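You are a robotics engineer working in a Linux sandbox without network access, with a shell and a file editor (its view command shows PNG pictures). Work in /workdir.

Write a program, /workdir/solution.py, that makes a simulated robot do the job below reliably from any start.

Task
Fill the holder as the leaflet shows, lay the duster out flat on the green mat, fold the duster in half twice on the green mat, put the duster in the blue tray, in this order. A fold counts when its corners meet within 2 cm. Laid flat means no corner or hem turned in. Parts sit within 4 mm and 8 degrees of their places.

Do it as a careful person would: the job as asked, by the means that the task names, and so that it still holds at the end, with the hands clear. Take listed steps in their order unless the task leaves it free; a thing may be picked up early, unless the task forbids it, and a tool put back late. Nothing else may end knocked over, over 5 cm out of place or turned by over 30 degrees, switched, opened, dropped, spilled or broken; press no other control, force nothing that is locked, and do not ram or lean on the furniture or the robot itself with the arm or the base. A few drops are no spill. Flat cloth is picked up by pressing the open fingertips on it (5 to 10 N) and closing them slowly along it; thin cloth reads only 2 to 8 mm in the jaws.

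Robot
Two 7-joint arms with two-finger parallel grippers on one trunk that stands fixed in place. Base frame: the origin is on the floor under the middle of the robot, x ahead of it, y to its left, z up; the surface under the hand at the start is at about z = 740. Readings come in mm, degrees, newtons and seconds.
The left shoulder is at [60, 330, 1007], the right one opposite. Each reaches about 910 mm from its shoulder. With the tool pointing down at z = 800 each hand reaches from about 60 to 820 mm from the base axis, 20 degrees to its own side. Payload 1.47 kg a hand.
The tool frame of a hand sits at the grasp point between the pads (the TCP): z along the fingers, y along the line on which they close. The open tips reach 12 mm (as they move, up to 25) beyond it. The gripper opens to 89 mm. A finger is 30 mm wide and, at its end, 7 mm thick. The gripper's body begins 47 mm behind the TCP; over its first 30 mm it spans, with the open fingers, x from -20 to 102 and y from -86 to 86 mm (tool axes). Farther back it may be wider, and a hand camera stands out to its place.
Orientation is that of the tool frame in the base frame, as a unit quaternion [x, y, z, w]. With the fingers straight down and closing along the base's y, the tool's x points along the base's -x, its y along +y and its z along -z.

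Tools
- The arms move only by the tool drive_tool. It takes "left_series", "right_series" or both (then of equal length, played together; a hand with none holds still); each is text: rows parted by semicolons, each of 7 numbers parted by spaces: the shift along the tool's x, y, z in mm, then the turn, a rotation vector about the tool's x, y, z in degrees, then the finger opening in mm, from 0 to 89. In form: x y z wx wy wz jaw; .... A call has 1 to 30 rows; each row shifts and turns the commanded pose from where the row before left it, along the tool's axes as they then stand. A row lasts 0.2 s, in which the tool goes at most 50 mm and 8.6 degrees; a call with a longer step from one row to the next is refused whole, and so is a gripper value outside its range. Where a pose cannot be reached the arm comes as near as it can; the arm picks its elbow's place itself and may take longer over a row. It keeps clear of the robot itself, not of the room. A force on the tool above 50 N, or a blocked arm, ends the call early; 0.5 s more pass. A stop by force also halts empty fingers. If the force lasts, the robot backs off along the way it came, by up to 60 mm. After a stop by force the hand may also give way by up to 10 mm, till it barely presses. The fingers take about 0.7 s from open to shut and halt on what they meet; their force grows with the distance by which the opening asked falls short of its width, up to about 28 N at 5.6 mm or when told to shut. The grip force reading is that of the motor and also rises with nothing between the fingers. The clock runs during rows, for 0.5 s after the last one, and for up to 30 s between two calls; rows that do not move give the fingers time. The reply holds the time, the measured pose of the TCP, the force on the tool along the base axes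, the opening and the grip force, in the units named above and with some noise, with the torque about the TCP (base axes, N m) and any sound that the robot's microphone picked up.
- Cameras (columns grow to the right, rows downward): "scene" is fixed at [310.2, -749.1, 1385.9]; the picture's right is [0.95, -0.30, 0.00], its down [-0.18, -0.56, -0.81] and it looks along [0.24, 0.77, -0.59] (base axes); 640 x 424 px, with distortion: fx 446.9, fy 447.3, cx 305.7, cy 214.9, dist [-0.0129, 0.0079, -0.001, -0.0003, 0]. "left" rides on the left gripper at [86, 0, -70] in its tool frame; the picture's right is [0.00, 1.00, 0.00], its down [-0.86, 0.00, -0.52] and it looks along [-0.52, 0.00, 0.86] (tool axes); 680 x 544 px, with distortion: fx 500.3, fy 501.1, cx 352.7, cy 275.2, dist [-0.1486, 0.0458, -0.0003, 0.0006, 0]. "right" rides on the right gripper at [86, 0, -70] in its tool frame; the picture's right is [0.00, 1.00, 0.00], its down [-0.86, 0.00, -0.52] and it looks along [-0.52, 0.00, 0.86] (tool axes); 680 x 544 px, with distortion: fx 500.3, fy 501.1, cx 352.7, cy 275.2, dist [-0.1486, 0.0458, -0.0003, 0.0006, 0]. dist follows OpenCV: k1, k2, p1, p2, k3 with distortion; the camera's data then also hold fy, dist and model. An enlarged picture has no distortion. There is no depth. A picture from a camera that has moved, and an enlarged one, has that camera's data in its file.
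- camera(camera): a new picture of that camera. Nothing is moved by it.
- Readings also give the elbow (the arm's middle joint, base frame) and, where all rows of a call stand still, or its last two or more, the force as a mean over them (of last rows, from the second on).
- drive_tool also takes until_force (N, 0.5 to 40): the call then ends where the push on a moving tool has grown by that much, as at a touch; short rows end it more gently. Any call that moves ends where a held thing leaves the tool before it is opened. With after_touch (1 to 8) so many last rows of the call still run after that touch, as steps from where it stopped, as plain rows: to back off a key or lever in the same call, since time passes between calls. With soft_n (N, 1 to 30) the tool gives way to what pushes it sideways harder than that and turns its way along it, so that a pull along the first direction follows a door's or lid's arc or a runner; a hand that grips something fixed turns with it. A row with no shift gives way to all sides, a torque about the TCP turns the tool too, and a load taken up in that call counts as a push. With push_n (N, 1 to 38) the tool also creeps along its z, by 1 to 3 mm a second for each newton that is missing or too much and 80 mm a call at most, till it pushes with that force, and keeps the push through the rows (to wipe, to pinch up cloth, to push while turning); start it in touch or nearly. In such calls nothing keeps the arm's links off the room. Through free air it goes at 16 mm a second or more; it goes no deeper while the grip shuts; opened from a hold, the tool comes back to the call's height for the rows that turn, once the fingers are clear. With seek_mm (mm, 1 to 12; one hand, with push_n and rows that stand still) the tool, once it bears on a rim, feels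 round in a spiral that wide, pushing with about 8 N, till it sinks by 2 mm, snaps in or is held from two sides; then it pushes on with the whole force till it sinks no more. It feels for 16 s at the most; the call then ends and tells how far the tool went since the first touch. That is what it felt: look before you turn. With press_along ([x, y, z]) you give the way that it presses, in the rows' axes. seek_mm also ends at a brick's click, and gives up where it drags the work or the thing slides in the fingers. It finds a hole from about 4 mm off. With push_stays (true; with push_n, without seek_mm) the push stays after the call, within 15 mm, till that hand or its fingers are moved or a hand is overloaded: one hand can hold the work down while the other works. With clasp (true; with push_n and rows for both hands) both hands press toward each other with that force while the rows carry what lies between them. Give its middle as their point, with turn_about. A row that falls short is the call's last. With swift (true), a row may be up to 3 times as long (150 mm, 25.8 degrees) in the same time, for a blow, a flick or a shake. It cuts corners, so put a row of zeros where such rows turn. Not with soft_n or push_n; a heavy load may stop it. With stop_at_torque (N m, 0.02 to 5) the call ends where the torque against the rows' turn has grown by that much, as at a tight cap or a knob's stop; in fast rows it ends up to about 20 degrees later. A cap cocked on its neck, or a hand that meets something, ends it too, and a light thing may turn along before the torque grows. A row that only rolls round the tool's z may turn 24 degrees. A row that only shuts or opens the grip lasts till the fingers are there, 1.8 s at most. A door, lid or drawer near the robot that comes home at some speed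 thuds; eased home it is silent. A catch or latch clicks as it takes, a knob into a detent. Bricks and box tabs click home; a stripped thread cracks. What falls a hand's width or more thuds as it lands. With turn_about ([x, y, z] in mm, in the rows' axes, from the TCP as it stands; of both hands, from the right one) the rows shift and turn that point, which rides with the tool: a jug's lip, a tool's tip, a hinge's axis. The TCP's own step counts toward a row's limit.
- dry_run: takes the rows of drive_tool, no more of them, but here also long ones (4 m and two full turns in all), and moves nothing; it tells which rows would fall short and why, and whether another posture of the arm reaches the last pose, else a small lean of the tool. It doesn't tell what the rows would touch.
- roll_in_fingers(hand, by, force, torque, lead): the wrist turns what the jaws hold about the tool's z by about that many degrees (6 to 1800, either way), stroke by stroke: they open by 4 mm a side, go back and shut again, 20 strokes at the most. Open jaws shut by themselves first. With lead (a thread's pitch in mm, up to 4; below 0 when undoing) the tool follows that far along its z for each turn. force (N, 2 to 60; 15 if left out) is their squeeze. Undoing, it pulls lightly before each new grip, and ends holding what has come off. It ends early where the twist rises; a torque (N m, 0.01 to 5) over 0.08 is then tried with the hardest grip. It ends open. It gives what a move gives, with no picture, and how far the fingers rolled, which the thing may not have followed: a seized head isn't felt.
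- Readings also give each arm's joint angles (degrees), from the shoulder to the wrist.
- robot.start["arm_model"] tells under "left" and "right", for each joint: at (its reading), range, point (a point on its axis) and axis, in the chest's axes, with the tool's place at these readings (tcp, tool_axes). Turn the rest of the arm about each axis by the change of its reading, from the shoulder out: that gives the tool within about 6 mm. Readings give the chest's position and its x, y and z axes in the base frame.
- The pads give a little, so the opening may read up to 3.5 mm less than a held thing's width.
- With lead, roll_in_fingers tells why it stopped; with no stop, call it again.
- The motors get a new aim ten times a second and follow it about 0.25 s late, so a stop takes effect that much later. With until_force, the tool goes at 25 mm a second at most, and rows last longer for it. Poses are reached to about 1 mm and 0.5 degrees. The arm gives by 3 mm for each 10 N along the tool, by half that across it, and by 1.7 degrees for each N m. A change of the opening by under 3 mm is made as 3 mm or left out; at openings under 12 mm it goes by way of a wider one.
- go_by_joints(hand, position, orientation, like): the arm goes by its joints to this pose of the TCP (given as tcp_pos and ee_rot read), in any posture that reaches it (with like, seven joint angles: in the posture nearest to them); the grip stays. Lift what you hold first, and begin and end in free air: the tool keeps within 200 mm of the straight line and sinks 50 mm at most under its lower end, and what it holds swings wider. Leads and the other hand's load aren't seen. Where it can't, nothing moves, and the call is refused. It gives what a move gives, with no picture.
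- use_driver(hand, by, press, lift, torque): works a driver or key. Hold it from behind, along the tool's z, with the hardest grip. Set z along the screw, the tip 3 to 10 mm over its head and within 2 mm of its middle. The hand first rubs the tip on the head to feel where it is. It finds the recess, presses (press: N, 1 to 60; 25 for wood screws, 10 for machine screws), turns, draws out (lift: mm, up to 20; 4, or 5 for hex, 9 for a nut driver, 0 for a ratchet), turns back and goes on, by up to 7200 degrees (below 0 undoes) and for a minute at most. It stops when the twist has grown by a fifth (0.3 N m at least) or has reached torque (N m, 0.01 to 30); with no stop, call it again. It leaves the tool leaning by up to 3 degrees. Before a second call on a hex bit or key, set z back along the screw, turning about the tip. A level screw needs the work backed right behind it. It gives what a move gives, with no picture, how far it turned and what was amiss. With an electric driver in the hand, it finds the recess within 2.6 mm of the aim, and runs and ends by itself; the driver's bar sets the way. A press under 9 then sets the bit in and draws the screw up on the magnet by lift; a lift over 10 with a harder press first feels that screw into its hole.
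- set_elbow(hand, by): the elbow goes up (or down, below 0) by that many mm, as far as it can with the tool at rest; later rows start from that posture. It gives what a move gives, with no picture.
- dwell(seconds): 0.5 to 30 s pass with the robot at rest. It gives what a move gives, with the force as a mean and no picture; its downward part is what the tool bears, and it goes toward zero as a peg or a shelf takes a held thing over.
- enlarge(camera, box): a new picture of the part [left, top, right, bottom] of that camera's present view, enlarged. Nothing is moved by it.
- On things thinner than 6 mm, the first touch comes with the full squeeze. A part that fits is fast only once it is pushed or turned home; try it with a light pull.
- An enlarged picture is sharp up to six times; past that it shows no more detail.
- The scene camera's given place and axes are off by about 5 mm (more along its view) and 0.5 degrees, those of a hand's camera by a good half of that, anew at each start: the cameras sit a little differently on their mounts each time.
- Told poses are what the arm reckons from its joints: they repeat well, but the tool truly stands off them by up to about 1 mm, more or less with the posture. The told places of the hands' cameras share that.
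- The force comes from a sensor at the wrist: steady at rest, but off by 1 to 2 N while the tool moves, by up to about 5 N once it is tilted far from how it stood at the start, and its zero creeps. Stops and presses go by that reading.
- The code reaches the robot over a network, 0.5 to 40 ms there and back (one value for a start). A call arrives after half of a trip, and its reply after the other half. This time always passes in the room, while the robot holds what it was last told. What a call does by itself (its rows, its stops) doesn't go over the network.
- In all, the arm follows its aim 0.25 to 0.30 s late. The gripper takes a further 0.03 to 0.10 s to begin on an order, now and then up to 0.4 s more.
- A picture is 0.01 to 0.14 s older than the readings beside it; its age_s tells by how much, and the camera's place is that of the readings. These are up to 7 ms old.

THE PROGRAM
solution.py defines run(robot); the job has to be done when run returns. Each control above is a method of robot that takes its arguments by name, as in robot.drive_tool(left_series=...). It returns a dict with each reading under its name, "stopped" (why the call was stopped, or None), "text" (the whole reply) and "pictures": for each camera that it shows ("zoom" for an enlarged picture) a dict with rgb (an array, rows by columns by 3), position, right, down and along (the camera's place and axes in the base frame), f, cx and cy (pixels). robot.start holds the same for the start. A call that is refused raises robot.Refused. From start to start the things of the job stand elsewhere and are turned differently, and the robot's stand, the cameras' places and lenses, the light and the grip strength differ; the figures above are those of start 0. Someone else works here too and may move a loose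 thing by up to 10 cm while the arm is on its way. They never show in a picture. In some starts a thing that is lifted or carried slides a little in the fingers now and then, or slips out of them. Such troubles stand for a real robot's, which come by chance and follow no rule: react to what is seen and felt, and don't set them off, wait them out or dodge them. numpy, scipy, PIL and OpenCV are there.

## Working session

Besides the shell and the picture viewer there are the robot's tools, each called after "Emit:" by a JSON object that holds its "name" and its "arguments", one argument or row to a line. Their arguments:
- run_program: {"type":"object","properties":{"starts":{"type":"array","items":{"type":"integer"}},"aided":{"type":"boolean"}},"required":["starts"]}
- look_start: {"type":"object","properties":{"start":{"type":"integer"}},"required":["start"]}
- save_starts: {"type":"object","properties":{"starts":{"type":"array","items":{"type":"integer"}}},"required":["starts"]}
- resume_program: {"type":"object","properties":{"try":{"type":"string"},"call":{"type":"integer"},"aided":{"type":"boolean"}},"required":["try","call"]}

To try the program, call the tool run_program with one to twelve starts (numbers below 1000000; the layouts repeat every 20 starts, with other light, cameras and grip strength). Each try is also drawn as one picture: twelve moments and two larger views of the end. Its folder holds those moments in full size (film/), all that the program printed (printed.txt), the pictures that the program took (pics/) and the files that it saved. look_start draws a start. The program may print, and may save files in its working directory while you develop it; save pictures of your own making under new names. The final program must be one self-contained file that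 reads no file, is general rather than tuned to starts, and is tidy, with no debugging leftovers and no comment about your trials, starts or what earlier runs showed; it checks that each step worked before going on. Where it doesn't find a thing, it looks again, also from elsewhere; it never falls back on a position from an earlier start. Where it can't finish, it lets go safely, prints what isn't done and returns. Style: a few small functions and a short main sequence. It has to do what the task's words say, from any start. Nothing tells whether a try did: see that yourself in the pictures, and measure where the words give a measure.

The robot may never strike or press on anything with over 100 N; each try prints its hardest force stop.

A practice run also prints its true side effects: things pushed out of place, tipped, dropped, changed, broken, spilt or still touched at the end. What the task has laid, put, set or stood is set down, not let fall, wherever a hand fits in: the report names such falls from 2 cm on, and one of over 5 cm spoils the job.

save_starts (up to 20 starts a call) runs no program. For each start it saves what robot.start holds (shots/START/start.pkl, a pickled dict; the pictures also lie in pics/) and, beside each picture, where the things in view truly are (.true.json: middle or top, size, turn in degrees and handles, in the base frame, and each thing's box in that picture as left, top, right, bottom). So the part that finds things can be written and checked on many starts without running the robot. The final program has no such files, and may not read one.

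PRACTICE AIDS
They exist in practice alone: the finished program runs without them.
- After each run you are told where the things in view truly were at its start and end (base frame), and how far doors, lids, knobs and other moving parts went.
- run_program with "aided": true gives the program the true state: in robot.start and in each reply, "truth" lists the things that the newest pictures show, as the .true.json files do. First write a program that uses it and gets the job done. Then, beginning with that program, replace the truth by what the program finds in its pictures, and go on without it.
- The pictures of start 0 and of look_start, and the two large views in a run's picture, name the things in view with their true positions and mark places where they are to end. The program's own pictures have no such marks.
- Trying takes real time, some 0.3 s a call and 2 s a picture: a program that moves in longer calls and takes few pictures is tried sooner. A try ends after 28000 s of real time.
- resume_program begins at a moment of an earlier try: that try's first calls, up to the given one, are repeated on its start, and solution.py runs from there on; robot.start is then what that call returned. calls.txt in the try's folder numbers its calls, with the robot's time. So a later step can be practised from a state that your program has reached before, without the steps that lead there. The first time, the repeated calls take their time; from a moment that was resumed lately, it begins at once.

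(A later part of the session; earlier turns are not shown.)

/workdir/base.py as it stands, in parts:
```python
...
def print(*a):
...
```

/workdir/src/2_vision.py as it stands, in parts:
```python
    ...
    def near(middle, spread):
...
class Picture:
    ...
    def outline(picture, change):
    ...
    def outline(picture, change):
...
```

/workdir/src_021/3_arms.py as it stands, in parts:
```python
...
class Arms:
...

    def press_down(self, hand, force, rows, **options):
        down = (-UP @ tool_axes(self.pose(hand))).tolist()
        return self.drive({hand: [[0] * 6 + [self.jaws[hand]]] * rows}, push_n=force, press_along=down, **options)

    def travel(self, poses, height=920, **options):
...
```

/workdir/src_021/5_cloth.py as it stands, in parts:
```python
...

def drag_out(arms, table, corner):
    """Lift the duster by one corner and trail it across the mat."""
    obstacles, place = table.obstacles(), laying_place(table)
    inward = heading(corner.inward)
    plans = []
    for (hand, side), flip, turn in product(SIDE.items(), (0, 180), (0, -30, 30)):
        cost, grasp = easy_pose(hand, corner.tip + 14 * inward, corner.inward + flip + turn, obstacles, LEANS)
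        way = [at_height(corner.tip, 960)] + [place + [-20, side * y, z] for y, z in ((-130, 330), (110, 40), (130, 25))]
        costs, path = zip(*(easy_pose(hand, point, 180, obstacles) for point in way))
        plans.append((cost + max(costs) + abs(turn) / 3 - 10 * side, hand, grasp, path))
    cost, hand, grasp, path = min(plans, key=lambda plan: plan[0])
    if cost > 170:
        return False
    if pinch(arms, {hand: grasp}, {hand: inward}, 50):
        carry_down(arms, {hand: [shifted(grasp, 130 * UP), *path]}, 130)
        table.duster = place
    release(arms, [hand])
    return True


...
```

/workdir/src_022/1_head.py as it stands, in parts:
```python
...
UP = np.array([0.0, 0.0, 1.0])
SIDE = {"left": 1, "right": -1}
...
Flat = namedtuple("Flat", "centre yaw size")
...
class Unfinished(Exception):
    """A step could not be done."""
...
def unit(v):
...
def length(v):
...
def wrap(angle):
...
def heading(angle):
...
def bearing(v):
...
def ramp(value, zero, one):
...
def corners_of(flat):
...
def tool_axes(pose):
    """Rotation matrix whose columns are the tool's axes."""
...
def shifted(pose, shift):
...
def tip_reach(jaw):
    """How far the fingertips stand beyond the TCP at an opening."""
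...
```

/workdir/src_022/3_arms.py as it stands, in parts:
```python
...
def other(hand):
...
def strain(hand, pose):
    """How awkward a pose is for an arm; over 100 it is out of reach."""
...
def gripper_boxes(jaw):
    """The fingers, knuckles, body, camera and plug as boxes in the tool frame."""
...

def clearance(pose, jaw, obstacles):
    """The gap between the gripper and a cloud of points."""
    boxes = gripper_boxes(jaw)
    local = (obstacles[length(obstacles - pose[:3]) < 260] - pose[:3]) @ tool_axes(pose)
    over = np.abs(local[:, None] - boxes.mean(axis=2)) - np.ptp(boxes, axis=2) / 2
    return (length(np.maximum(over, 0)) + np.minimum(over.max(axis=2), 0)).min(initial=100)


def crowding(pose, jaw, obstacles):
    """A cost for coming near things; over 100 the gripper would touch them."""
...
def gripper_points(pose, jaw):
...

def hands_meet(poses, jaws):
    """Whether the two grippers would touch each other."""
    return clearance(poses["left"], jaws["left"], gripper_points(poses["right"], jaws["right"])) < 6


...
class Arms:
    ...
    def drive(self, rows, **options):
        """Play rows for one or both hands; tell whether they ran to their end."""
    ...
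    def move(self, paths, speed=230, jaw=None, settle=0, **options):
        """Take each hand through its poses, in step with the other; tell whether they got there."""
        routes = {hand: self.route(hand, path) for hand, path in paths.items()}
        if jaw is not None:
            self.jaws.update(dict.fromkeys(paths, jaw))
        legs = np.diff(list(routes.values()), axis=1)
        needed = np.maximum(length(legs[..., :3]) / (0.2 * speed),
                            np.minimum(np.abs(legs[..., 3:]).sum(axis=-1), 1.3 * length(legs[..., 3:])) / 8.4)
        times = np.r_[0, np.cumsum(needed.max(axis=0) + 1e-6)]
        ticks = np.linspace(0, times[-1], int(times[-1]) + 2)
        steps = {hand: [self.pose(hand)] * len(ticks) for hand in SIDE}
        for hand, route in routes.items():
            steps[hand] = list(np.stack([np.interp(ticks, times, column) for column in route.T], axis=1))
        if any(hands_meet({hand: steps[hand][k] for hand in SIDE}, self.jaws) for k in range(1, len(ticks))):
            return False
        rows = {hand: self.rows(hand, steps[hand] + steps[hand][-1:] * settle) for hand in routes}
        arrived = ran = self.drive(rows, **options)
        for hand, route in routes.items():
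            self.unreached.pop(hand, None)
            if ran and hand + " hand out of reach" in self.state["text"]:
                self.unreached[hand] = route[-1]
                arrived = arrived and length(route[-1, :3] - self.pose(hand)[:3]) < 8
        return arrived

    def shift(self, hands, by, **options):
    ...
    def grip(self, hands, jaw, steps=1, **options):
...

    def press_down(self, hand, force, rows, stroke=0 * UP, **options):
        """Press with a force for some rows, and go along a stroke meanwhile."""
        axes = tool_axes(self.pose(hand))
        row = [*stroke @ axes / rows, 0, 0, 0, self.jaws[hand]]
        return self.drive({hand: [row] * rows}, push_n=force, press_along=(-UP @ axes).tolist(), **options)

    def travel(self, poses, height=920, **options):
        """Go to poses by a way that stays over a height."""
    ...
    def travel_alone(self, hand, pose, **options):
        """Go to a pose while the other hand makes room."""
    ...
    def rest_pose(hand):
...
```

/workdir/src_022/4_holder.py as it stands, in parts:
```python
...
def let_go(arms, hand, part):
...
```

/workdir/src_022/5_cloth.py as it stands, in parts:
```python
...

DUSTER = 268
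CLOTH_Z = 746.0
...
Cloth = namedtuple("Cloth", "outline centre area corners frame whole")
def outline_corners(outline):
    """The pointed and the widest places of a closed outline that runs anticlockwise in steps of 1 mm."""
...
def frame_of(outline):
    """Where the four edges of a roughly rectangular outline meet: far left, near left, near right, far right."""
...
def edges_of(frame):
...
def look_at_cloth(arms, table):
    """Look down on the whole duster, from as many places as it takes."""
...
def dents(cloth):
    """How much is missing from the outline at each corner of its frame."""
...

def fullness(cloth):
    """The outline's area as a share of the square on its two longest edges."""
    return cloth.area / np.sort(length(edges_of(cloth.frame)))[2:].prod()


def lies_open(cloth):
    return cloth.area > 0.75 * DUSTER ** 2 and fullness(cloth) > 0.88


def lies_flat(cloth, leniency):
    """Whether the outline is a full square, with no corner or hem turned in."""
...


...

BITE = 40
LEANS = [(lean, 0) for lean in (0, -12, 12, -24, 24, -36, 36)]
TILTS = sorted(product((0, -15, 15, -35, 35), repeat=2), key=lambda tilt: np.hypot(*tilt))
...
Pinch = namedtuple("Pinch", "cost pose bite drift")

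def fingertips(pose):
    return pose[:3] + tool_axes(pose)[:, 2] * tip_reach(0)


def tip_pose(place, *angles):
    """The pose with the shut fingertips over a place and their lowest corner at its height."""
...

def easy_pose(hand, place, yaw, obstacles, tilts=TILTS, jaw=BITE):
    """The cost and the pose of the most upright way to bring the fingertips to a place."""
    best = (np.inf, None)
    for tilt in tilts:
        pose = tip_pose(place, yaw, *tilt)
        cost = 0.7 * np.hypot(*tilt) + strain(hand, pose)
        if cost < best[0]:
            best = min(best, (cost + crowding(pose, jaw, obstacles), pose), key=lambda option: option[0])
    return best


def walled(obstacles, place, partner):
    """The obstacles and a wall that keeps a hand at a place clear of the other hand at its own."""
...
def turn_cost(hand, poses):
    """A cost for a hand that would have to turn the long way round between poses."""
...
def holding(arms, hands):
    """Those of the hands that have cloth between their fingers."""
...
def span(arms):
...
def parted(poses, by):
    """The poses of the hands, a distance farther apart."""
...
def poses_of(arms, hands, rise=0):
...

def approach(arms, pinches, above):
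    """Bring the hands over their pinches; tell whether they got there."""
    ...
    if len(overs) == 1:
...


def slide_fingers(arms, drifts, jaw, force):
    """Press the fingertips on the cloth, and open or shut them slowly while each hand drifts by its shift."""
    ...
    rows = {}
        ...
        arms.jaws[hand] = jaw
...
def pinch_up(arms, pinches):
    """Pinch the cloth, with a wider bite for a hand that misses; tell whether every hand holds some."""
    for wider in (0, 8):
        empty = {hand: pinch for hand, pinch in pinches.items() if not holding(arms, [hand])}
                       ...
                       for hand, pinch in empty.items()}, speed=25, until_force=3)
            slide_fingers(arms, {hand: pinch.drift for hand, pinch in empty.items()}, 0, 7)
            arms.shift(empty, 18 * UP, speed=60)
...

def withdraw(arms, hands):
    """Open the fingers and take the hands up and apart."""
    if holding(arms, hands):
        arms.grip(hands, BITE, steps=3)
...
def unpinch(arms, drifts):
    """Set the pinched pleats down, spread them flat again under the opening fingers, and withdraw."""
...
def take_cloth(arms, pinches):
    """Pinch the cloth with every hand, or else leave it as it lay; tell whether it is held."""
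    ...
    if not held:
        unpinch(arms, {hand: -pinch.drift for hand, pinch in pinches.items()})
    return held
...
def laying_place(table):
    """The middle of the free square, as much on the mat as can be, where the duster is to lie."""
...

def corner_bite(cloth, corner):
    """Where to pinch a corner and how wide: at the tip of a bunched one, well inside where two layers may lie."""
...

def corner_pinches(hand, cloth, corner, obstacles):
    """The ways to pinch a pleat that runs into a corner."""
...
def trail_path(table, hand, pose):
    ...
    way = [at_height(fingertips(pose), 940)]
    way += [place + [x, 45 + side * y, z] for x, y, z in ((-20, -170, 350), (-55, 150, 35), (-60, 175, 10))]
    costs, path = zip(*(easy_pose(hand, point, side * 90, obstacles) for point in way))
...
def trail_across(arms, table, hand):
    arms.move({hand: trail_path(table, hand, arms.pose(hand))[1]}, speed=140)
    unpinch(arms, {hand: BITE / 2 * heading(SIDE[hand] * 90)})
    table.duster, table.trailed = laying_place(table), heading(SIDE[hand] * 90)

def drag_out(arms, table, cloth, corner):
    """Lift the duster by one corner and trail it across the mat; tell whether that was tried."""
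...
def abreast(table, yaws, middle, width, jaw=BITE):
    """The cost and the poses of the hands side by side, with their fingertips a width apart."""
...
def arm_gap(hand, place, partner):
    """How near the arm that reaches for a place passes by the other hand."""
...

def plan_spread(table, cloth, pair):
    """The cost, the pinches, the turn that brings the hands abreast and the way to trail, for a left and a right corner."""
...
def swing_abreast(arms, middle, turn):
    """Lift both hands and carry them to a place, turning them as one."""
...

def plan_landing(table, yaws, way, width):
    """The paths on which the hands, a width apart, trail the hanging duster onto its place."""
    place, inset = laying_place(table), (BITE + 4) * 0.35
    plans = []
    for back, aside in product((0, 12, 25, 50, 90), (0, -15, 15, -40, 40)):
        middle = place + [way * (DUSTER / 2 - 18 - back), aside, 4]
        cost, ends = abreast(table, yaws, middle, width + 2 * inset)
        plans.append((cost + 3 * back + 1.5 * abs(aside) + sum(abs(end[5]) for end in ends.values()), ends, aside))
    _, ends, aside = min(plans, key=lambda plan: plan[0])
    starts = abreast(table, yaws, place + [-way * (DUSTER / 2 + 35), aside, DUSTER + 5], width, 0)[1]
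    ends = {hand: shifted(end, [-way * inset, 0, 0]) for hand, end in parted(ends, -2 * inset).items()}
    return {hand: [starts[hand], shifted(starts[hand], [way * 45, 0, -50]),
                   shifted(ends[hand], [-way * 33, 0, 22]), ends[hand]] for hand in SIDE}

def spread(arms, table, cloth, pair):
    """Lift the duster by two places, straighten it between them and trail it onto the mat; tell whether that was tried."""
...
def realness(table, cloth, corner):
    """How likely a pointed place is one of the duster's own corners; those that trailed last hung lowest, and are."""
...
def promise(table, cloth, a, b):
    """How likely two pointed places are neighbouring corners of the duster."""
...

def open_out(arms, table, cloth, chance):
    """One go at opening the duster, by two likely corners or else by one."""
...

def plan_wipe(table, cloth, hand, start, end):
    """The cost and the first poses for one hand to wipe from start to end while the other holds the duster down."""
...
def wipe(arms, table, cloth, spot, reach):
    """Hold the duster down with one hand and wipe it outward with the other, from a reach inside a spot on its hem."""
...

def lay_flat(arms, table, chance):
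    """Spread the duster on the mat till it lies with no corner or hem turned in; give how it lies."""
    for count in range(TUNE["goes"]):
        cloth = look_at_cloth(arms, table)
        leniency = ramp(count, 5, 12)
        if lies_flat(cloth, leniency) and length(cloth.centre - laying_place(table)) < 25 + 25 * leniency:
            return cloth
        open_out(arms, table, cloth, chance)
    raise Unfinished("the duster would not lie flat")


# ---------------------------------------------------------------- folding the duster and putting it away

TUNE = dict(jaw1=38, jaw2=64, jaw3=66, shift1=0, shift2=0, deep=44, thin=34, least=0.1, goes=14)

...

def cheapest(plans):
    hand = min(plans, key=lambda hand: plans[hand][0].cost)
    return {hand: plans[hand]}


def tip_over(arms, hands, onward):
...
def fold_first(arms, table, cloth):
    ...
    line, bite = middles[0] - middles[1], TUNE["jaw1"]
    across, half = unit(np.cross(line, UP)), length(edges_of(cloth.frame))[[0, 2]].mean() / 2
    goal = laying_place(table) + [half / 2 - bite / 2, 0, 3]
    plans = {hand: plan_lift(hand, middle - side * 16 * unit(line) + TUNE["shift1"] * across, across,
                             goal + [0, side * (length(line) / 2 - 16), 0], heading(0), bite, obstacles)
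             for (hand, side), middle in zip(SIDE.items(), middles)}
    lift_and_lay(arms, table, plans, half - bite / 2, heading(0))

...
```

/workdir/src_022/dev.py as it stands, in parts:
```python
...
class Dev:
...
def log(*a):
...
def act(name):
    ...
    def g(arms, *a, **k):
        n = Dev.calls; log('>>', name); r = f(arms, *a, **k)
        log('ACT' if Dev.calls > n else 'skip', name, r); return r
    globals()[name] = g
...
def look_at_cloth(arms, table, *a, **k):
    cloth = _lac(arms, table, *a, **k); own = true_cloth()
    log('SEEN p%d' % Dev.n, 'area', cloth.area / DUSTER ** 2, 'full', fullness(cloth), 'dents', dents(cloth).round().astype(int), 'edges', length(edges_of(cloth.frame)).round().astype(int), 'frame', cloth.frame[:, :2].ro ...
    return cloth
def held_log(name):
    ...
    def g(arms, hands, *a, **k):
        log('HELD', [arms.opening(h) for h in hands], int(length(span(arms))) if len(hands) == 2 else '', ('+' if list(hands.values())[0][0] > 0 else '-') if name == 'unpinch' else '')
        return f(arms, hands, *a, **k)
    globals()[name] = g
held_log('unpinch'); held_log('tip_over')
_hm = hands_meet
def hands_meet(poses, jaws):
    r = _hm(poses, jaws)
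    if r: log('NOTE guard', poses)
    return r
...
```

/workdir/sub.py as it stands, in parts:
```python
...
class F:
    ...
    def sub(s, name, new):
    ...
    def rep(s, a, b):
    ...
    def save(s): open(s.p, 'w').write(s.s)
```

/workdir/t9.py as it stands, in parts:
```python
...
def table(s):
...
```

View /workdir/v/a.jpg

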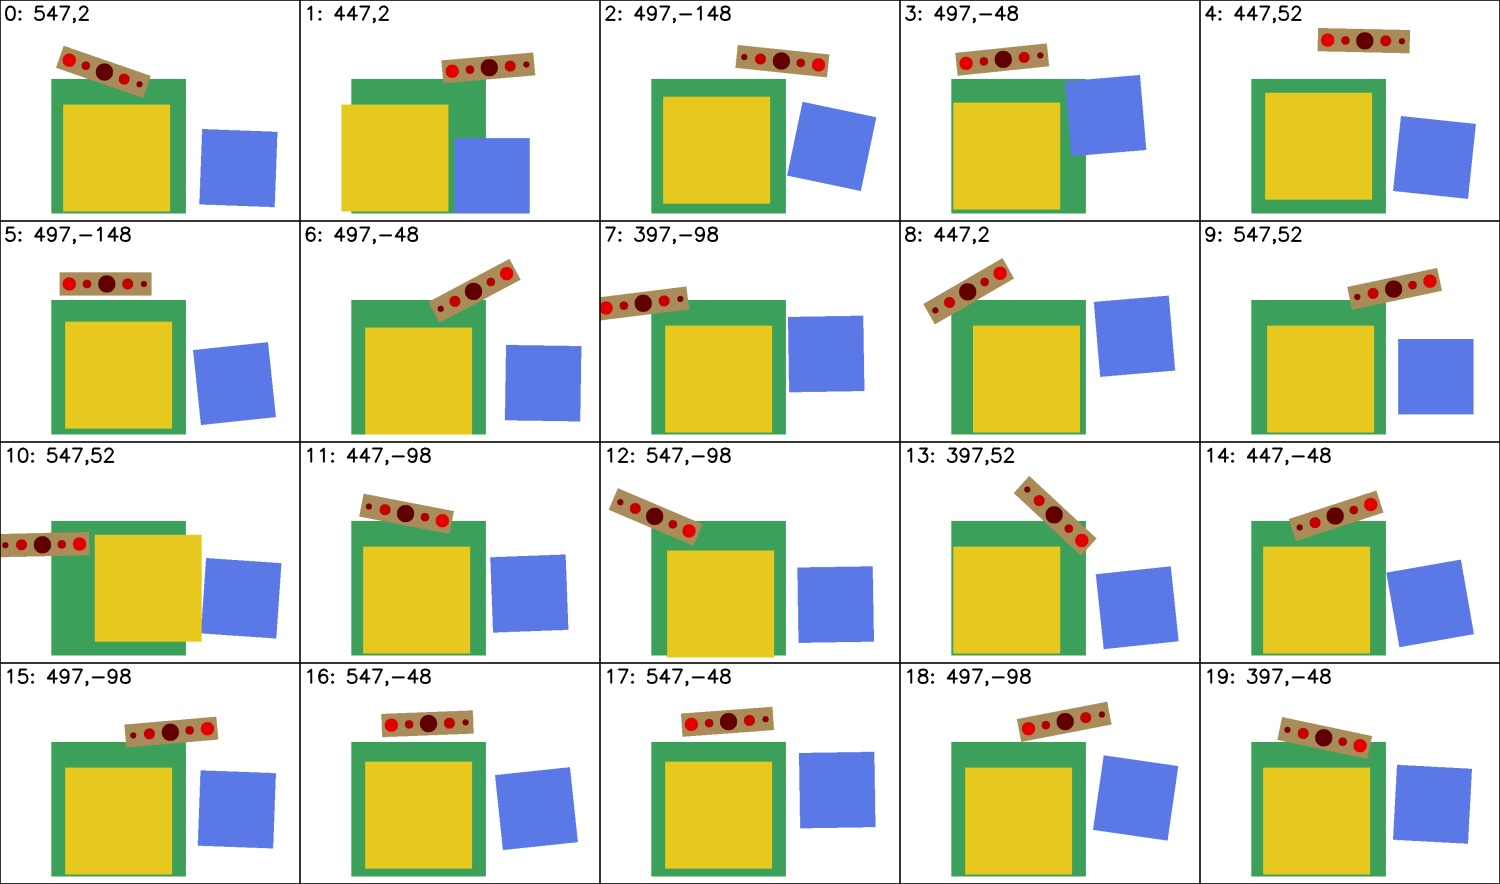

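```bash
cd /workdir && python3 - <<'E'
from sub import F
f=F('3_arms.py')
f.sub('hands_meet','''def hands_meet(steps, jaws):
    """Whether the two grippers would touch each other on their way through some poses."""
    gaps = [clearance(left, jaws["left"], gripper_points(right, jaws["right"]))
            for left, right in zip(steps["left"], steps["right"])]
    return min(gaps) < min(6, gaps[0] - 2)
''')
f.rep("if any(hands_meet({hand: steps[hand][k] for hand in SIDE}, self.jaws) for k in range(1, len(ticks))):","if hands_meet(steps, self.jaws):")
f=F('5_cloth.py')
f.rep('DUSTER = 268','DUSTER = 275')
f.rep('BITE = 40','BITE = 36')
f.sub('fullness','''def openness(cloth):
    """The share of the duster that shows from above."""
    return cloth.area / DUSTER ** 2
''')
f.sub('lies_open','''def hem_spots(cloth):
    """The four corners of the frame and the middles of its four edges."""
    return np.vstack([cloth.frame, cloth.frame + edges_of(cloth.frame) / 2])


def flaws(cloth):
    """How much of a spread duster seems to be turned in at each of its hem spots."""
    middles, edges = hem_spots(cloth)[4:], edges_of(cloth.frame)
    hems = cloth.outline[np.argmin(length(cloth.outline - middles[:, None]), axis=1)]
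    short = DUSTER - length(edges)
    narrow = DUSTER - length(hems - np.roll(hems, 2, axis=0))
    hollow = ((middles - hems) * np.cross(unit(edges), UP)).sum(axis=1)
    return np.r_[np.max([dents(cloth), short - 4, np.roll(short, 1) - 4], axis=0), np.maximum(narrow - 8, hollow - 4)]
''')
f.sub('lies_flat','')
f.sub('easy_pose','''def easy_pose(hand, place, yaw, obstacles, tilts=TILTS, jaw=BITE):
    """The cost and the pose of the most upright way to bring the fingertips to a place and shut them there."""
    best = (np.inf, None)
    for tilt in tilts:
        pose = tip_pose(place, yaw, *tilt)
        cost = 0.7 * np.hypot(*tilt) + strain(hand, pose)
        if cost < best[0]:
            best = cheapest([best, (cost + max(crowding(pose, width, obstacles) for width in {0, jaw}), pose)])
    return best
''')
f.sub('cheapest','''def better_hand(plans):
    hand = min(plans, key=lambda hand: plans[hand][0].cost)
    return {hand: plans[hand]}
''')
f.s=f.s.replace('cheapest(plans)','better_hand(plans)'); f.save()
f.rep('''def fingertips(pose):''','''def cheapest(plans):
    return min(plans, key=lambda plan: plan[0])


def fingertips(pose):''')
f.sub('approach','''def way_out(hand, pose):
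    """The poses over a pose and beside that, through which a hand comes and goes while the other one is near."""
    high = shifted(pose, max(0, 900 - pose[2]) * UP)
    return [high, shifted(high, [min(0, 560 - high[0]), 110 * SIDE[hand], 0])]


def approach(arms, pinches, above):
    """Bring the hands over their pinches; tell whether they got there."""
    overs = {hand: shifted(pinch.pose, above * UP) for hand, pinch in pinches.items()}
    arms.jaws.update({hand: pinch.bite for hand, pinch in pinches.items()})
    if len(overs) == 1:
        return arms.travel_alone(*overs.popitem(), height=900)
    ways = {hand: way_out(hand, pose) for hand, pose in overs.items()}
    if not arms.travel({hand: way[1] for hand, way in ways.items()}, 900):
        return False
    arrived = arms.move({hand: [way[0], overs[hand]] for hand, way in ways.items()})
    if not arrived:
        arms.move(ways)
    return arrived
''')
f.sub('slide_fingers','''def shut_on_cloth(arms, drifts):
    """Press the fingertips on the cloth and shut them slowly, while each hand drifts by its shift."""
    arms.drive({hand: [[0] * 6 + [arms.jaws[hand]]] * 4 for hand in drifts}, push_n=6.5)
    count = int(max(arms.jaws[hand] for hand in drifts) / 4.4)
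    rows = {}
    for hand, drift in drifts.items():
        widths = np.linspace(arms.jaws[hand], 0, count + 1)
        x, y, z = drift @ tool_axes(arms.pose(hand)) / count
        rows[hand] = [[x, y, z + tip_reach(a) - tip_reach(b), 0, 0, 0, b] for a, b in zip(widths, widths[1:])] + [[0] * 7]
        arms.jaws[hand] = 0
    arms.drive(rows, push_n=6.5)
''')
f.rep("slide_fingers(arms, {hand: pinch.drift for hand, pinch in empty.items()}, 0, 7)","shut_on_cloth(arms, {hand: pinch.drift for hand, pinch in empty.items()})")
f.rep("for wider in (0, 8):","for wider in (0, 12):")
f.sub('withdraw','''def withdraw(arms, hands):
    arms.move({hand: way_out(hand, arms.pose(hand)) for hand in hands}, speed=180)
''')
f.sub('unpinch','''def let_go(arms, hands, onward=0 * UP):
    """Open the fingers, brush what they held over by a shift, and withdraw."""
    arms.grip(hands, 26, steps=2)
    arms.shift(hands, onward + 6 * UP, speed=80)
    withdraw(arms, hands)
''')
f.rep("unpinch(arms, {hand: -pinch.drift for hand, pinch in pinches.items()})","let_go(arms, pinches)")
f.sub('corner_bite','')
f.sub('corner_pinches','''def corner_pinches(hand, corner, point, line, obstacles):
    """The ways to pinch a corner at a point, into a pleat that runs about along a line."""
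    for flip, turn in product((0, 180), (0, -25, 25, -50, 50)):
        cost, pose = easy_pose(hand, point, line + flip + turn, obstacles, LEANS)
        across = tool_axes(pose)[:, 1]
        yield Pinch(cost + abs(turn) / 2, pose, BITE, 0.45 * BITE * across * (across @ heading(corner.inward)))
''')
f.rep("unpinch(arms, {hand: BITE / 2 * heading(SIDE[hand] * 90)})","let_go(arms, [hand], 20 * heading(SIDE[hand] * 90))")
f.rep('''    way += [place + [x, 45 + side * y, z] for x, y, z in ((-20, -170, 350), (-55, 150, 35), (-60, 175, 10))]''',
'''    way += [place + [x, 50 + side * y, z] for x, y, z in ((-20, -170, 360), (-35, 150, 35), (-35, 175, 10))]''')
f.sub('drag_out','''def drag_out(arms, table, corner):
    """Lift the duster by one corner and trail it across the mat; tell whether that was tried."""
    obstacles, point = table.obstacles(), corner.tip + 12 * heading(corner.inward)
    _, hand, pinch = cheapest((pinch.cost - 15 * side, hand, pinch) for hand, side in SIDE.items()
                              for pinch in corner_pinches(hand, corner, point, corner.inward, obstacles))
    if pinch.cost > 100 or not approach(arms, {hand: pinch}, 45):
        return False
    if take_cloth(arms, {hand: pinch}):
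        trail_across(arms, table, hand)
    return True
''')
f.sub('plan_spread','''def plan_spread(table, cloth, pair, deep):
    """The cost, the pinches, the turn that brings the hands abreast and the way to trail, for a left and a right corner.

    An open duster is trailed so that it turns over: what the pinches have bent under then lies on top.
    """
    line = unit(pair[0].tip - pair[1].tip)
    points = {hand: corner.tip + (34 if deep and corner.angle > 68 else 8) * heading(corner.inward) - 9 * side * line
              for (hand, side), corner in zip(SIDE.items(), pair)}
    turn = wrap(90 - bearing(points["left"] - points["right"]))
    way = np.sign((cloth.centre - pair[0].tip) @ np.cross(line, UP)) if openness(cloth) > 0.62 else 1
    if abs(turn) > 100:
        return np.inf, None, turn, way
    obstacles, place = table.obstacles(), laying_place(table)
    cost, pinches = abs(turn) / 4, {}
    for (hand, side), corner in zip(SIDE.items(), pair):
        options, crowd = [], walled(obstacles, points[hand], points[other(hand)])
        for pinch in corner_pinches(hand, corner, points[hand], bearing(line), crowd):
            landing = place + np.array([way, side, 0]) * (DUSTER / 2 - 20)
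            putting, end = easy_pose(hand, landing, pinch.pose[3] + turn, obstacles)
            options.append((pinch.cost + min(putting, 60) + strain(hand, end) + turn_cost(hand, [pinch.pose, end]), pinch))
        least, pinches[hand] = cheapest(options)
        cost += least + 2 * max(0, 170 - arm_gap(hand, points[hand], points[other(hand)])) + 200 * (pinches[hand].cost > 110)
    return cost, pinches, turn, way
''')
f.sub('plan_landing','''def plan_landing(table, yaws, way, width):
    """The paths on which the hands, a width apart, trail the hanging duster onto its place."""
    excess = max(0, width - DUSTER + 20)
    place, plans = laying_place(table) + [0, excess / 2, 0], []
    for back, aside in product((0, 12, 25, 50, 90), (0, -15, 15, -40, 40)):
        middle = place + [way * (DUSTER / 2 - 0.4 * excess - back), aside, 4]
        cost, ends = abreast(table, yaws, middle, width, 26)
        plans.append((cost + 3 * back + 1.5 * abs(aside), ends, aside))
    _, ends, aside = cheapest(plans)
    starts = abreast(table, yaws, place + [-way * (DUSTER / 2 + 35), aside, DUSTER + 5], width, 0)[1]
    return {hand: [starts[hand], shifted(starts[hand], [way * 25, 0, -45]),
                   shifted(ends[hand], [-way * 60, 0, 22]), shifted(ends[hand], [-way * 20, 0, 0])] for hand in SIDE}
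''')
f.sub('spread','''def spread(arms, table, cloth, pair, deep):
    """Lift the duster by two places, straighten it between them and trail it onto the mat; tell whether that was tried."""
    cost, pinches, turn, way = cheapest(plan_spread(table, cloth, order, deep) for order in (pair, pair[::-1]))
    if cost > 260 or not approach(arms, pinches, 45):
        return False
    if not take_cloth(arms, pinches):
        return True
    table.duster, table.trailed = laying_place(table), way * heading(0)
    swing_abreast(arms, np.array([min(table.duster[0], 460), table.duster[1], CLOTH_Z + DUSTER + 15]), turn)
    if len(holding(arms, SIDE)) == 2:
        arms.move(parted(poses_of(arms, SIDE), 1.35 * DUSTER - length(span(arms))), speed=10, until_force=2)
        arms.move(parted(poses_of(arms, SIDE), -5))
    if len(holding(arms, SIDE)) == 2:
        arms.move(plan_landing(table, {hand: arms.pose(hand)[3] for hand in SIDE}, way, length(span(arms))), speed=120)
    hands = holding(arms, SIDE)
    if hands and fingertips(arms.pose(hands[0]))[2] > CLOTH_Z + 40:
        let_go(arms, [other(hands[0])])
        arms.travel({other(hands[0]): arms.rest_pose(other(hands[0]))})
        trail_across(arms, table, hands[0])
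    else:
        let_go(arms, SIDE, 20 * table.trailed)
    return True
''')
f.sub('open_out','''def open_out(arms, table, cloth, chance, deep):
    """One go at opening the duster, by two likely corners or else by one."""
    pairs = [(promise(table, cloth, *pair) * chance.uniform(0.8, 1), pair) for pair in combinations(cloth.corners, 2)]
    pairs = [pair for score, pair in sorted(pairs, key=lambda choice: -choice[0]) if score > 0.1]
    corners = sorted(cloth.corners, key=lambda corner: -realness(table, cloth, corner) * chance.uniform(0.7, 1)
                     * length(corner.tip - cloth.centre))
    if not (any(spread(arms, table, cloth, pair, deep) for pair in pairs)
            or any(drag_out(arms, table, corner) for corner in corners)):
        raise Unfinished("the duster lies where no hand can take it")
''')
f.sub('plan_wipe','''def plan_wipe(table, cloth, hand, spot, reach):
    """The cost, the hand, its first and last pose and the other hand's pose for a wipe out to a spot on the hem."""
    obstacles, outward, helper = table.obstacles(), unit(spot - cloth.centre), other(hand)
    start, pin, options = spot - reach * outward, cloth.centre - 55 * outward + [0, 25 * SIDE[helper], 0], []
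    for beyond, turn in product((18, 6, -6), range(0, 360, 45)):
        cost, last = easy_pose(hand, spot + beyond * outward, bearing(outward) + turn, obstacles, jaw=0)
        first = shifted(last, -(reach + beyond) * outward)
        options.append((cost + 2 * (18 - beyond) + abs(turn % 180 - 90) / 2 + turn_cost(hand, [first, last])
                        + crowding(first, 0, pin + np.outer(range(0, 300, 20), UP)), first, last))
    cost, first, last = cheapest(options)
    crowd = np.vstack([obstacles] + [gripper_points(shifted(first, gap * unit(pin - start)), 0) for gap in (0, 25)])
    pinning, hold = cheapest(easy_pose(helper, pin, yaw * SIDE[helper], crowd, jaw=0) for yaw in (90, 180, 270))
    gap = min(arm_gap(hand, start, pin), arm_gap(helper, pin, start))
    return cost + pinning + 2 * max(0, 170 - gap), hand, first, last, hold
''')
f.sub('wipe','''def wipe(arms, table, cloth, spot, flaw):
    """Hold the duster down with one hand, and skim outward over it with the other to turn a flap back out."""
    reach = min(2 * flaw + 45, length(spot - cloth.centre) - 50)
    cost, hand, first, last, hold = cheapest(plan_wipe(table, cloth, hand, spot, reach) for hand in SIDE)
    if cost < 220 and approach(arms, {hand: Pinch(0, first, 0, None), other(hand): Pinch(0, hold, 0, None)}, 12):
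        arms.move({hand: first, other(hand): shifted(hold, -8 * UP)}, speed=25, until_force=3)
        arms.press_down(other(hand), 10, 3, push_stays=True)
        arms.move({hand: [first, last]}, speed=60)
        withdraw(arms, SIDE)


def smooth(arms, table, allowed):
    """Wipe out what is turned in round an open duster; give how it then lies."""
    wiped = np.zeros(8)
    while True:
        cloth = look_at_cloth(arms, table)
        spots, flaw = hem_spots(cloth), flaws(cloth)
        needs = (flaw > allowed) * (wiped < 1) * (flaw + 20 + 15 * unit(spots - cloth.centre) @ table.trailed)
        if openness(cloth) < 0.74 or needs.max() == 0:
            return cloth
        worst = np.argmax(needs)
        wipe(arms, table, cloth, spots[worst], flaw[worst])
        wiped[worst] += 1
''')
f.sub('lay_flat','''def lay_flat(arms, table, chance):
    """Spread the duster on the mat till it lies with no corner or hem turned in; give how it lies."""
    doubled = 0
    for count in range(TUNE["goes"]):
        allowed = 8 + 3 * ramp(count, 5, 12)
        cloth = smooth(arms, table, allowed)
        if flaws(cloth).max() <= allowed and openness(cloth) > 0.9:
            return cloth
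        doubled = (doubled + 1) * (0.42 < openness(cloth) < 0.56)
        open_out(arms, table, cloth, chance, doubled > 1)
    raise Unfinished("the duster would not lie flat")
''')
f.rep("deep=44, thin=34, least=0.1, goes=14","goes=8")
f.rep('''    goal = laying_place(table) + [half / 2 - bite / 2, 0, 3]''','''    onward = -table.trailed
    goal = laying_place(table) + onward * (half / 2 - bite / 2) + [-15, 0, 3]''')
f.rep("0], heading(0), bite, obstacles)","0], onward, bite, obstacles)")
f.rep('''across, half = unit(np.cross(line, UP)), ''','''across, half = -table.trailed[0] * unit(np.cross(line, UP)), ''')
f.rep("half - bite / 2, heading(0))","half - bite / 2, onward)")
f=F('3_arms.py')
f.rep('''    def press_down(self, hand, force, rows, stroke=0 * UP, **options):
        """Press with a force for some rows, and go along a stroke meanwhile."""
        axes = tool_axes(self.pose(hand))
        row = [*stroke @ axes / rows, 0, 0, 0, self.jaws[hand]]
        return self.drive({hand: [row] * rows}, push_n=force, press_along=(-UP @ axes).tolist(), **options)
''','''    def press_down(self, hand, force, rows, **options):
        down = (-UP @ tool_axes(self.pose(hand))).tolist()
        return self.drive({hand: [[0] * 6 + [self.jaws[hand]]] * rows}, push_n=force, press_along=down, **options)
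''')
f=F('dev.py')
f.rep("'area', cloth.area / DUSTER ** 2, 'full', fullness(cloth), 'dents'","'area', openness(cloth), 'flaws', flaws(cloth).round().astype(int), 'dents'")
f.rep(", ('+' if list(hands.values())[0][0] > 0 else '-') if name == 'unpinch' else '')",", '-' if a and a[0][0] < -0.5 else '')")
f.rep("held_log('unpinch')","held_log('let_go')")
f.rep("if r: log('NOTE guard', poses)","if r: log('NOTE guard', poses['left'][-1], poses['right'][-1])")
f.rep("log('ACT' if Dev.calls > n else 'skip', name, r); return r","log('ACT' if Dev.calls > n else 'ACT no' if name == 'wipe' else 'skip', name + (str(np.argmin(length(hem_spots(a[1]) - a[2]))) if name == 'wipe' else '*' if name == 'spread' and a[3] else ''), r); return r")
E
grep -n "def let_go\|def cheapest\|let_go" src/4_holder.py; cat > sm.py <<'E'
import sys, glob, re, json, numpy as np
for d in sorted(sum((glob.glob(f'/workdir/runs/{a}*') for a in sys.argv[1:] if a[0] != '-'), [])):
    L = open(d + '/log.txt').read().split('\n'); k = next((i for i, l in enumerate(L) if 'HOLDER DONE' in l), 0)
    H = '\n'.join(L[:k]); out = [f"== {d.split('/')[-1]} pokes {H.count('press_along')} seats {H.count(' seat ')} ups {H.count('turn_up')} stops {H.count('STOP')} notes {H.count('NOTE')}; end {L[-2].split()[0]}s\n"]
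    own = None; rest = L[k + 1:]
    for i, l in enumerate(rest):
        m = re.match(r' *\d+ +[\d.]+ #(\d+) +(.*)', l)
        if not m:
            if l.strip() and not l.startswith('  '): out.append(l[:100] + '\n')
            continue
        n, t = m.groups()
        if t.startswith('TRUE'): own = np.array(json.loads(re.search(r'\[\[.*\]\]', t).group()))
        elif t.startswith('SEEN'):
            w = t.split(); a = float(w[3]); last = next((o for o in out[::-1] if o.startswith('>')), ''); nxt = next((x for x in rest[i:] if '>> ' in x), '')
            s = f"{a*100:.0f}"; fr = np.array(json.loads(w[11])); long = False
            if 'fold' in last or 'put' in last:
                long = True; s += f" #{n} {w[1]} d{w[7]} e{w[9]}"
                if own is not None:
                    if 'first' in last:
                        o = own[np.argsort(-own[:, 1])]; prs = [p[np.argsort(p[:, 2])] for p in (o[:2], o[2:])]
                        s += ' GAP' + str([(p[1] - p[0]).tolist() for p in prs]).replace(' ', '')
                    else:
                        o = own[np.argsort(own[:, 2])]; s += ' GAP %.0f ' % np.linalg.norm(own - own[:, None], axis=2).max() + str((o[1:] - o[0]).tolist()).replace(' ', '')
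            elif a > 0.74 and ('-v' in sys.argv or 'wipe' not in nxt and ('-q' not in sys.argv or 'spread' not in nxt)):
                long = True; s += f" #{n} {w[1]} f{w[5]}"
                if own is not None: s += ' own' + str([(own[np.argmin(np.linalg.norm(own[:, :2] - q, axis=1))] - [*q, 743]).tolist() for q in fr]).replace(' ', '').replace('],[', ' ')
            out.append(s + ('\n' if long else ' '))
        elif t.startswith('ACT'): out.append('>' + t[4:].replace(' True', '').replace(' None', '').replace('spread', 'S').replace('drag_out', 'D').replace('wipe', 'w')[:60] + ' ')
        elif t.startswith('HELD'): out.append(re.sub(r'(\.\d)0', r'\1', t[5:]).strip() if '-q' not in sys.argv else '')
        elif t.startswith(('STOP', 'NOTE', 'SAY')): out.append('!' + re.sub(r'stopped in row \d+|; the comm.*', '', t)[:70] + ' ')
        elif t.startswith('pinch') and t.endswith('False'): out.append('!miss ')
    print(''.join(out).rstrip())
E
./build.sh x; cat > t14.py <<'E'
import numpy as np, solution as S, t9, time
S.log=lambda *a: None
for s in range(20):
    t=t9.table(s); p=S.laying_place(t); fr=S.corners_of(S.Flat(p,0,(275,275)))
    ol=np.vstack([np.linspace(a,b,275,endpoint=False) for a,b in zip(fr,np.roll(fr,-1,0))])
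    c=S.Cloth(ol,p,275**2,S.outline_corners(ol),S.frame_of(ol),True); t0=time.time()
    W=[S.cheapest(S.plan_wipe(t,c,h,sp,75) for h in S.SIDE) for sp in S.hem_spots(c)]; t1=time.time()
    G=[S.clearance(w[2],0,S.gripper_points(w[4],0)) for w in W]
    P=[S.cheapest(S.plan_spread(t,c,o,False) for o in (pr,pr[::-1]))[0] for pr in [(c.corners[k],c.corners[(k+1)%4]) for k in range(4)]]
    ends=[S.plan_landing(t,{'left':y,'right':-y},1,250) for y in (90,-90)]
    print(s,(p-t.mat.centre)[:2],[f'{w[0]:.0f}{w[1][0]}' for w in W],'gap %.0f'%min(G),np.round(P),[np.round((S.fingertips(e['left'][-1])+S.fingertips(e['right'][-1]))/2-p)[:2].tolist() for e in ends],'%.1f %.1f'%((t1-t0)/8,time.time()-t1))
E
python3 t14.py | tr -d "',"
```

```text
144:def let_go(arms, hand, part):
198:    let_go(arms, hand, part)
313:            let_go(arms, hand, part)
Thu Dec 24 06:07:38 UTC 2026
0 [-30.  -5.] [15l 7l 7r 4r 20l 192r 20r 271l] gap 38 [133.  44. 131.  42.] [[118.0 0.0] [118.0 0.0]] 0.7 5.7
1 [-25.  65.] [5l 34l 78r 24r 21l 158l 77r 171r] gap 30 [128.  71. 415.  75.] [[118.0 0.0] [118.0 0.0]] 0.8 7.1
2 [-15.   5.] [6l 7l 16r 15r 20l 134r 20r 200l] gap 38 [148.  49. 374.  46.] [[118.0 0.0] [118.0 0.0]] 0.5 5.0
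3 [-25.  35.] [24l 7l 9r 86r 21l 184r 52r 227r] gap 32 [111.  46. 178.  46.] [[118.0 0.0] [118.0 0.0]] 0.7 9.1
4 [0. 0.] [5l 32l 8r 4r 21l 166l 21r 182r] gap 30 [110.  52. 100.  42.] [[118.0 0.0] [118.0 0.0]] 0.4 5.3
5 [-20.   0.] [26l 7l 16r 11r 20l 132r 20r 200l] gap 38 [159.  50. 358.  51.] [[118.0 0.0] [118.0 0.0]] 0.6 5.8
6 [-40.   5.] [4l 8l 32r 20r 21l 171r 21r 192l] gap 30 [102.  58. 104.  49.] [[118.0 0.0] [118.0 0.0]] 0.5 6.8
7 [-25.   5.] [92l 7l 67r 14r 21l 155r 26r 151l] gap 30 [111. 101. 151. 109.] [[118.0 0.0] [118.0 0.0]] 0.7 9.7
8 [-25. -15.] [63l 18l 32r 14r 21l 178r 21r 183l] gap 30 [98. 60. 88. 49.] [[118.0 0.0] [118.0 0.0]] 0.5 7.0
9 [-25.   0.] [5l 7l 7r 16r 20l 181l 20r 219r] gap 24 [288.  51. 161.  57.] [[118.0 0.0] [118.0 0.0]] 0.5 5.7
10 [ 10. -75.] [114l 7l 28r 10r 48l 204l 76r 235l] gap 38 [556. 374. 614. 165.] [[118.0 -15.0] [118.0 0.0]] 0.8 12.7
11 [-25.  -5.] [18l 7l 32r 13r 21l 149r 28r 249l] gap 38 [121.  66. 139.  53.] [[118.0 0.0] [118.0 0.0]] 0.7 7.9
12 [-40.  20.] [19l 7l 7r 5r 20l 169r 20r 271r] gap 24 [144.  53. 308.  52.] [[118.0 0.0] [118.0 0.0]] 0.6 6.6
13 [-30.  30.] [6l 61l 10r 127r 23l 154l 21r 154r] gap 30 [150. 105. 160.  88.] [[118.0 15.0] [118.0 0.0]] 0.8 12.8
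14 [-35.  10.] [4l 14l 32r 16r 21l 175r 21r 295r] gap 38 [ 99.  61. 123.  55.] [[118.0 0.0] [118.0 0.0]] 0.7 6.3
15 [-25.  -5.] [3l 7l 17r 17r 20l 149r 20r 210l] gap 38 [126.  54. 328.  50.] [[118.0 0.0] [118.0 0.0]] 0.6 7.1
16 [-20.   0.] [14l 7l 7r 12r 20l 174r 20r 223l] gap 38 [146.  45. 283.  43.] [[118.0 0.0] [118.0 0.0]] 0.6 6.6
17 [-20.   0.] [14l 7l 7r 12r 20l 174r 20r 221l] gap 38 [146.  45. 280.  43.] [[118.0 0.0] [118.0 0.0]] 0.5 6.7
18 [-25.   5.] [3l 7l 17r 13r 20l 153r 20r 212l] gap 38 [121.  46. 303.  40.] [[118.0 0.0] [118.0 0.0]] 0.5 5.8
19 [-25.   5.] [9l 32l 38r 44r 22l 159r 23r 259l] gap 38 [ 85. 110. 151. 388.] [[118.0 -40.0] [118.0 -40.0]] 0.9 13.4
```

```bash
cd /workdir && grep -n "clearance(" src/*.py | cut -c1-150; python3 - <<'E'
from sub import F
f=F('5_cloth.py'); f.s=f.s.replace('let_go','release'); f.save()
f.rep('''    start, pin, options = spot - reach * outward, cloth.centre - 55 * outward + [0, 25 * SIDE[helper], 0], []
''','''    start, options = spot - reach * outward, []
    pin = cloth.centre + [-55 * outward[0], SIDE[helper] * (110 - 70 * abs(outward[1])), 0]
''')
f=F('dev.py'); f.rep("'let_go'","'release'")
f=F('3_arms.py')
f.sub('clearance','''def clearance(pose, jaw, obstacles):
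    """The gap between the gripper and a cloud of points, or 20 if it is wider."""
    boxes = gripper_boxes(jaw)
    local = (obstacles - pose[:3]) @ tool_axes(pose)
    local = local[((local > boxes.min(axis=(0, 2)) - 20) & (local < boxes.max(axis=(0, 2)) + 20)).all(axis=1)]
    over = np.abs(local[:, None] - boxes.mean(axis=2)) - np.ptp(boxes, axis=2) / 2
    return (length(np.maximum(over, 0)) + np.minimum(over.max(axis=2), 0)).min(initial=20)
''')
E
./build.sh x; sed -i 's/range(20)/(0,3,13,19)/' t14.py; python3 t14.py | tr -d "',"
```

```text
src/3_arms.py:42:def clearance(pose, jaw, obstacles):
src/3_arms.py:52:    gap = clearance(pose, jaw, obstacles)
src/3_arms.py:62:    gaps = [clearance(left, jaws["left"], gripper_points(right, jaws["right"]))
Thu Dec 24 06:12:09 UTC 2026
0 [-30.  -5.] [15l 7l 7r 4r 34l 42r 34r 77l] gap 20 [133.  44. 131.  42.] [[118.0 0.0] [118.0 0.0]] 0.5 3.7
3 [-25.  35.] [24l 7l 9r 88r 47l 36r 67r 62l] gap 9 [111.  46. 178.  46.] [[118.0 0.0] [118.0 0.0]] 0.3 4.2
13 [-30.  30.] [6l 63l 11r 128r 67l 25l 58r 25l] gap 20 [154. 106. 171.  88.] [[118.0 15.0] [118.0 0.0]] 0.4 6.6
19 [-25.   5.] [9l 34l 38r 44r 43l 15r 51r 60r] gap 20 [ 85. 110. 151. 388.] [[118.0 -40.0] [118.0 -40.0]] 0.4 6.8
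```

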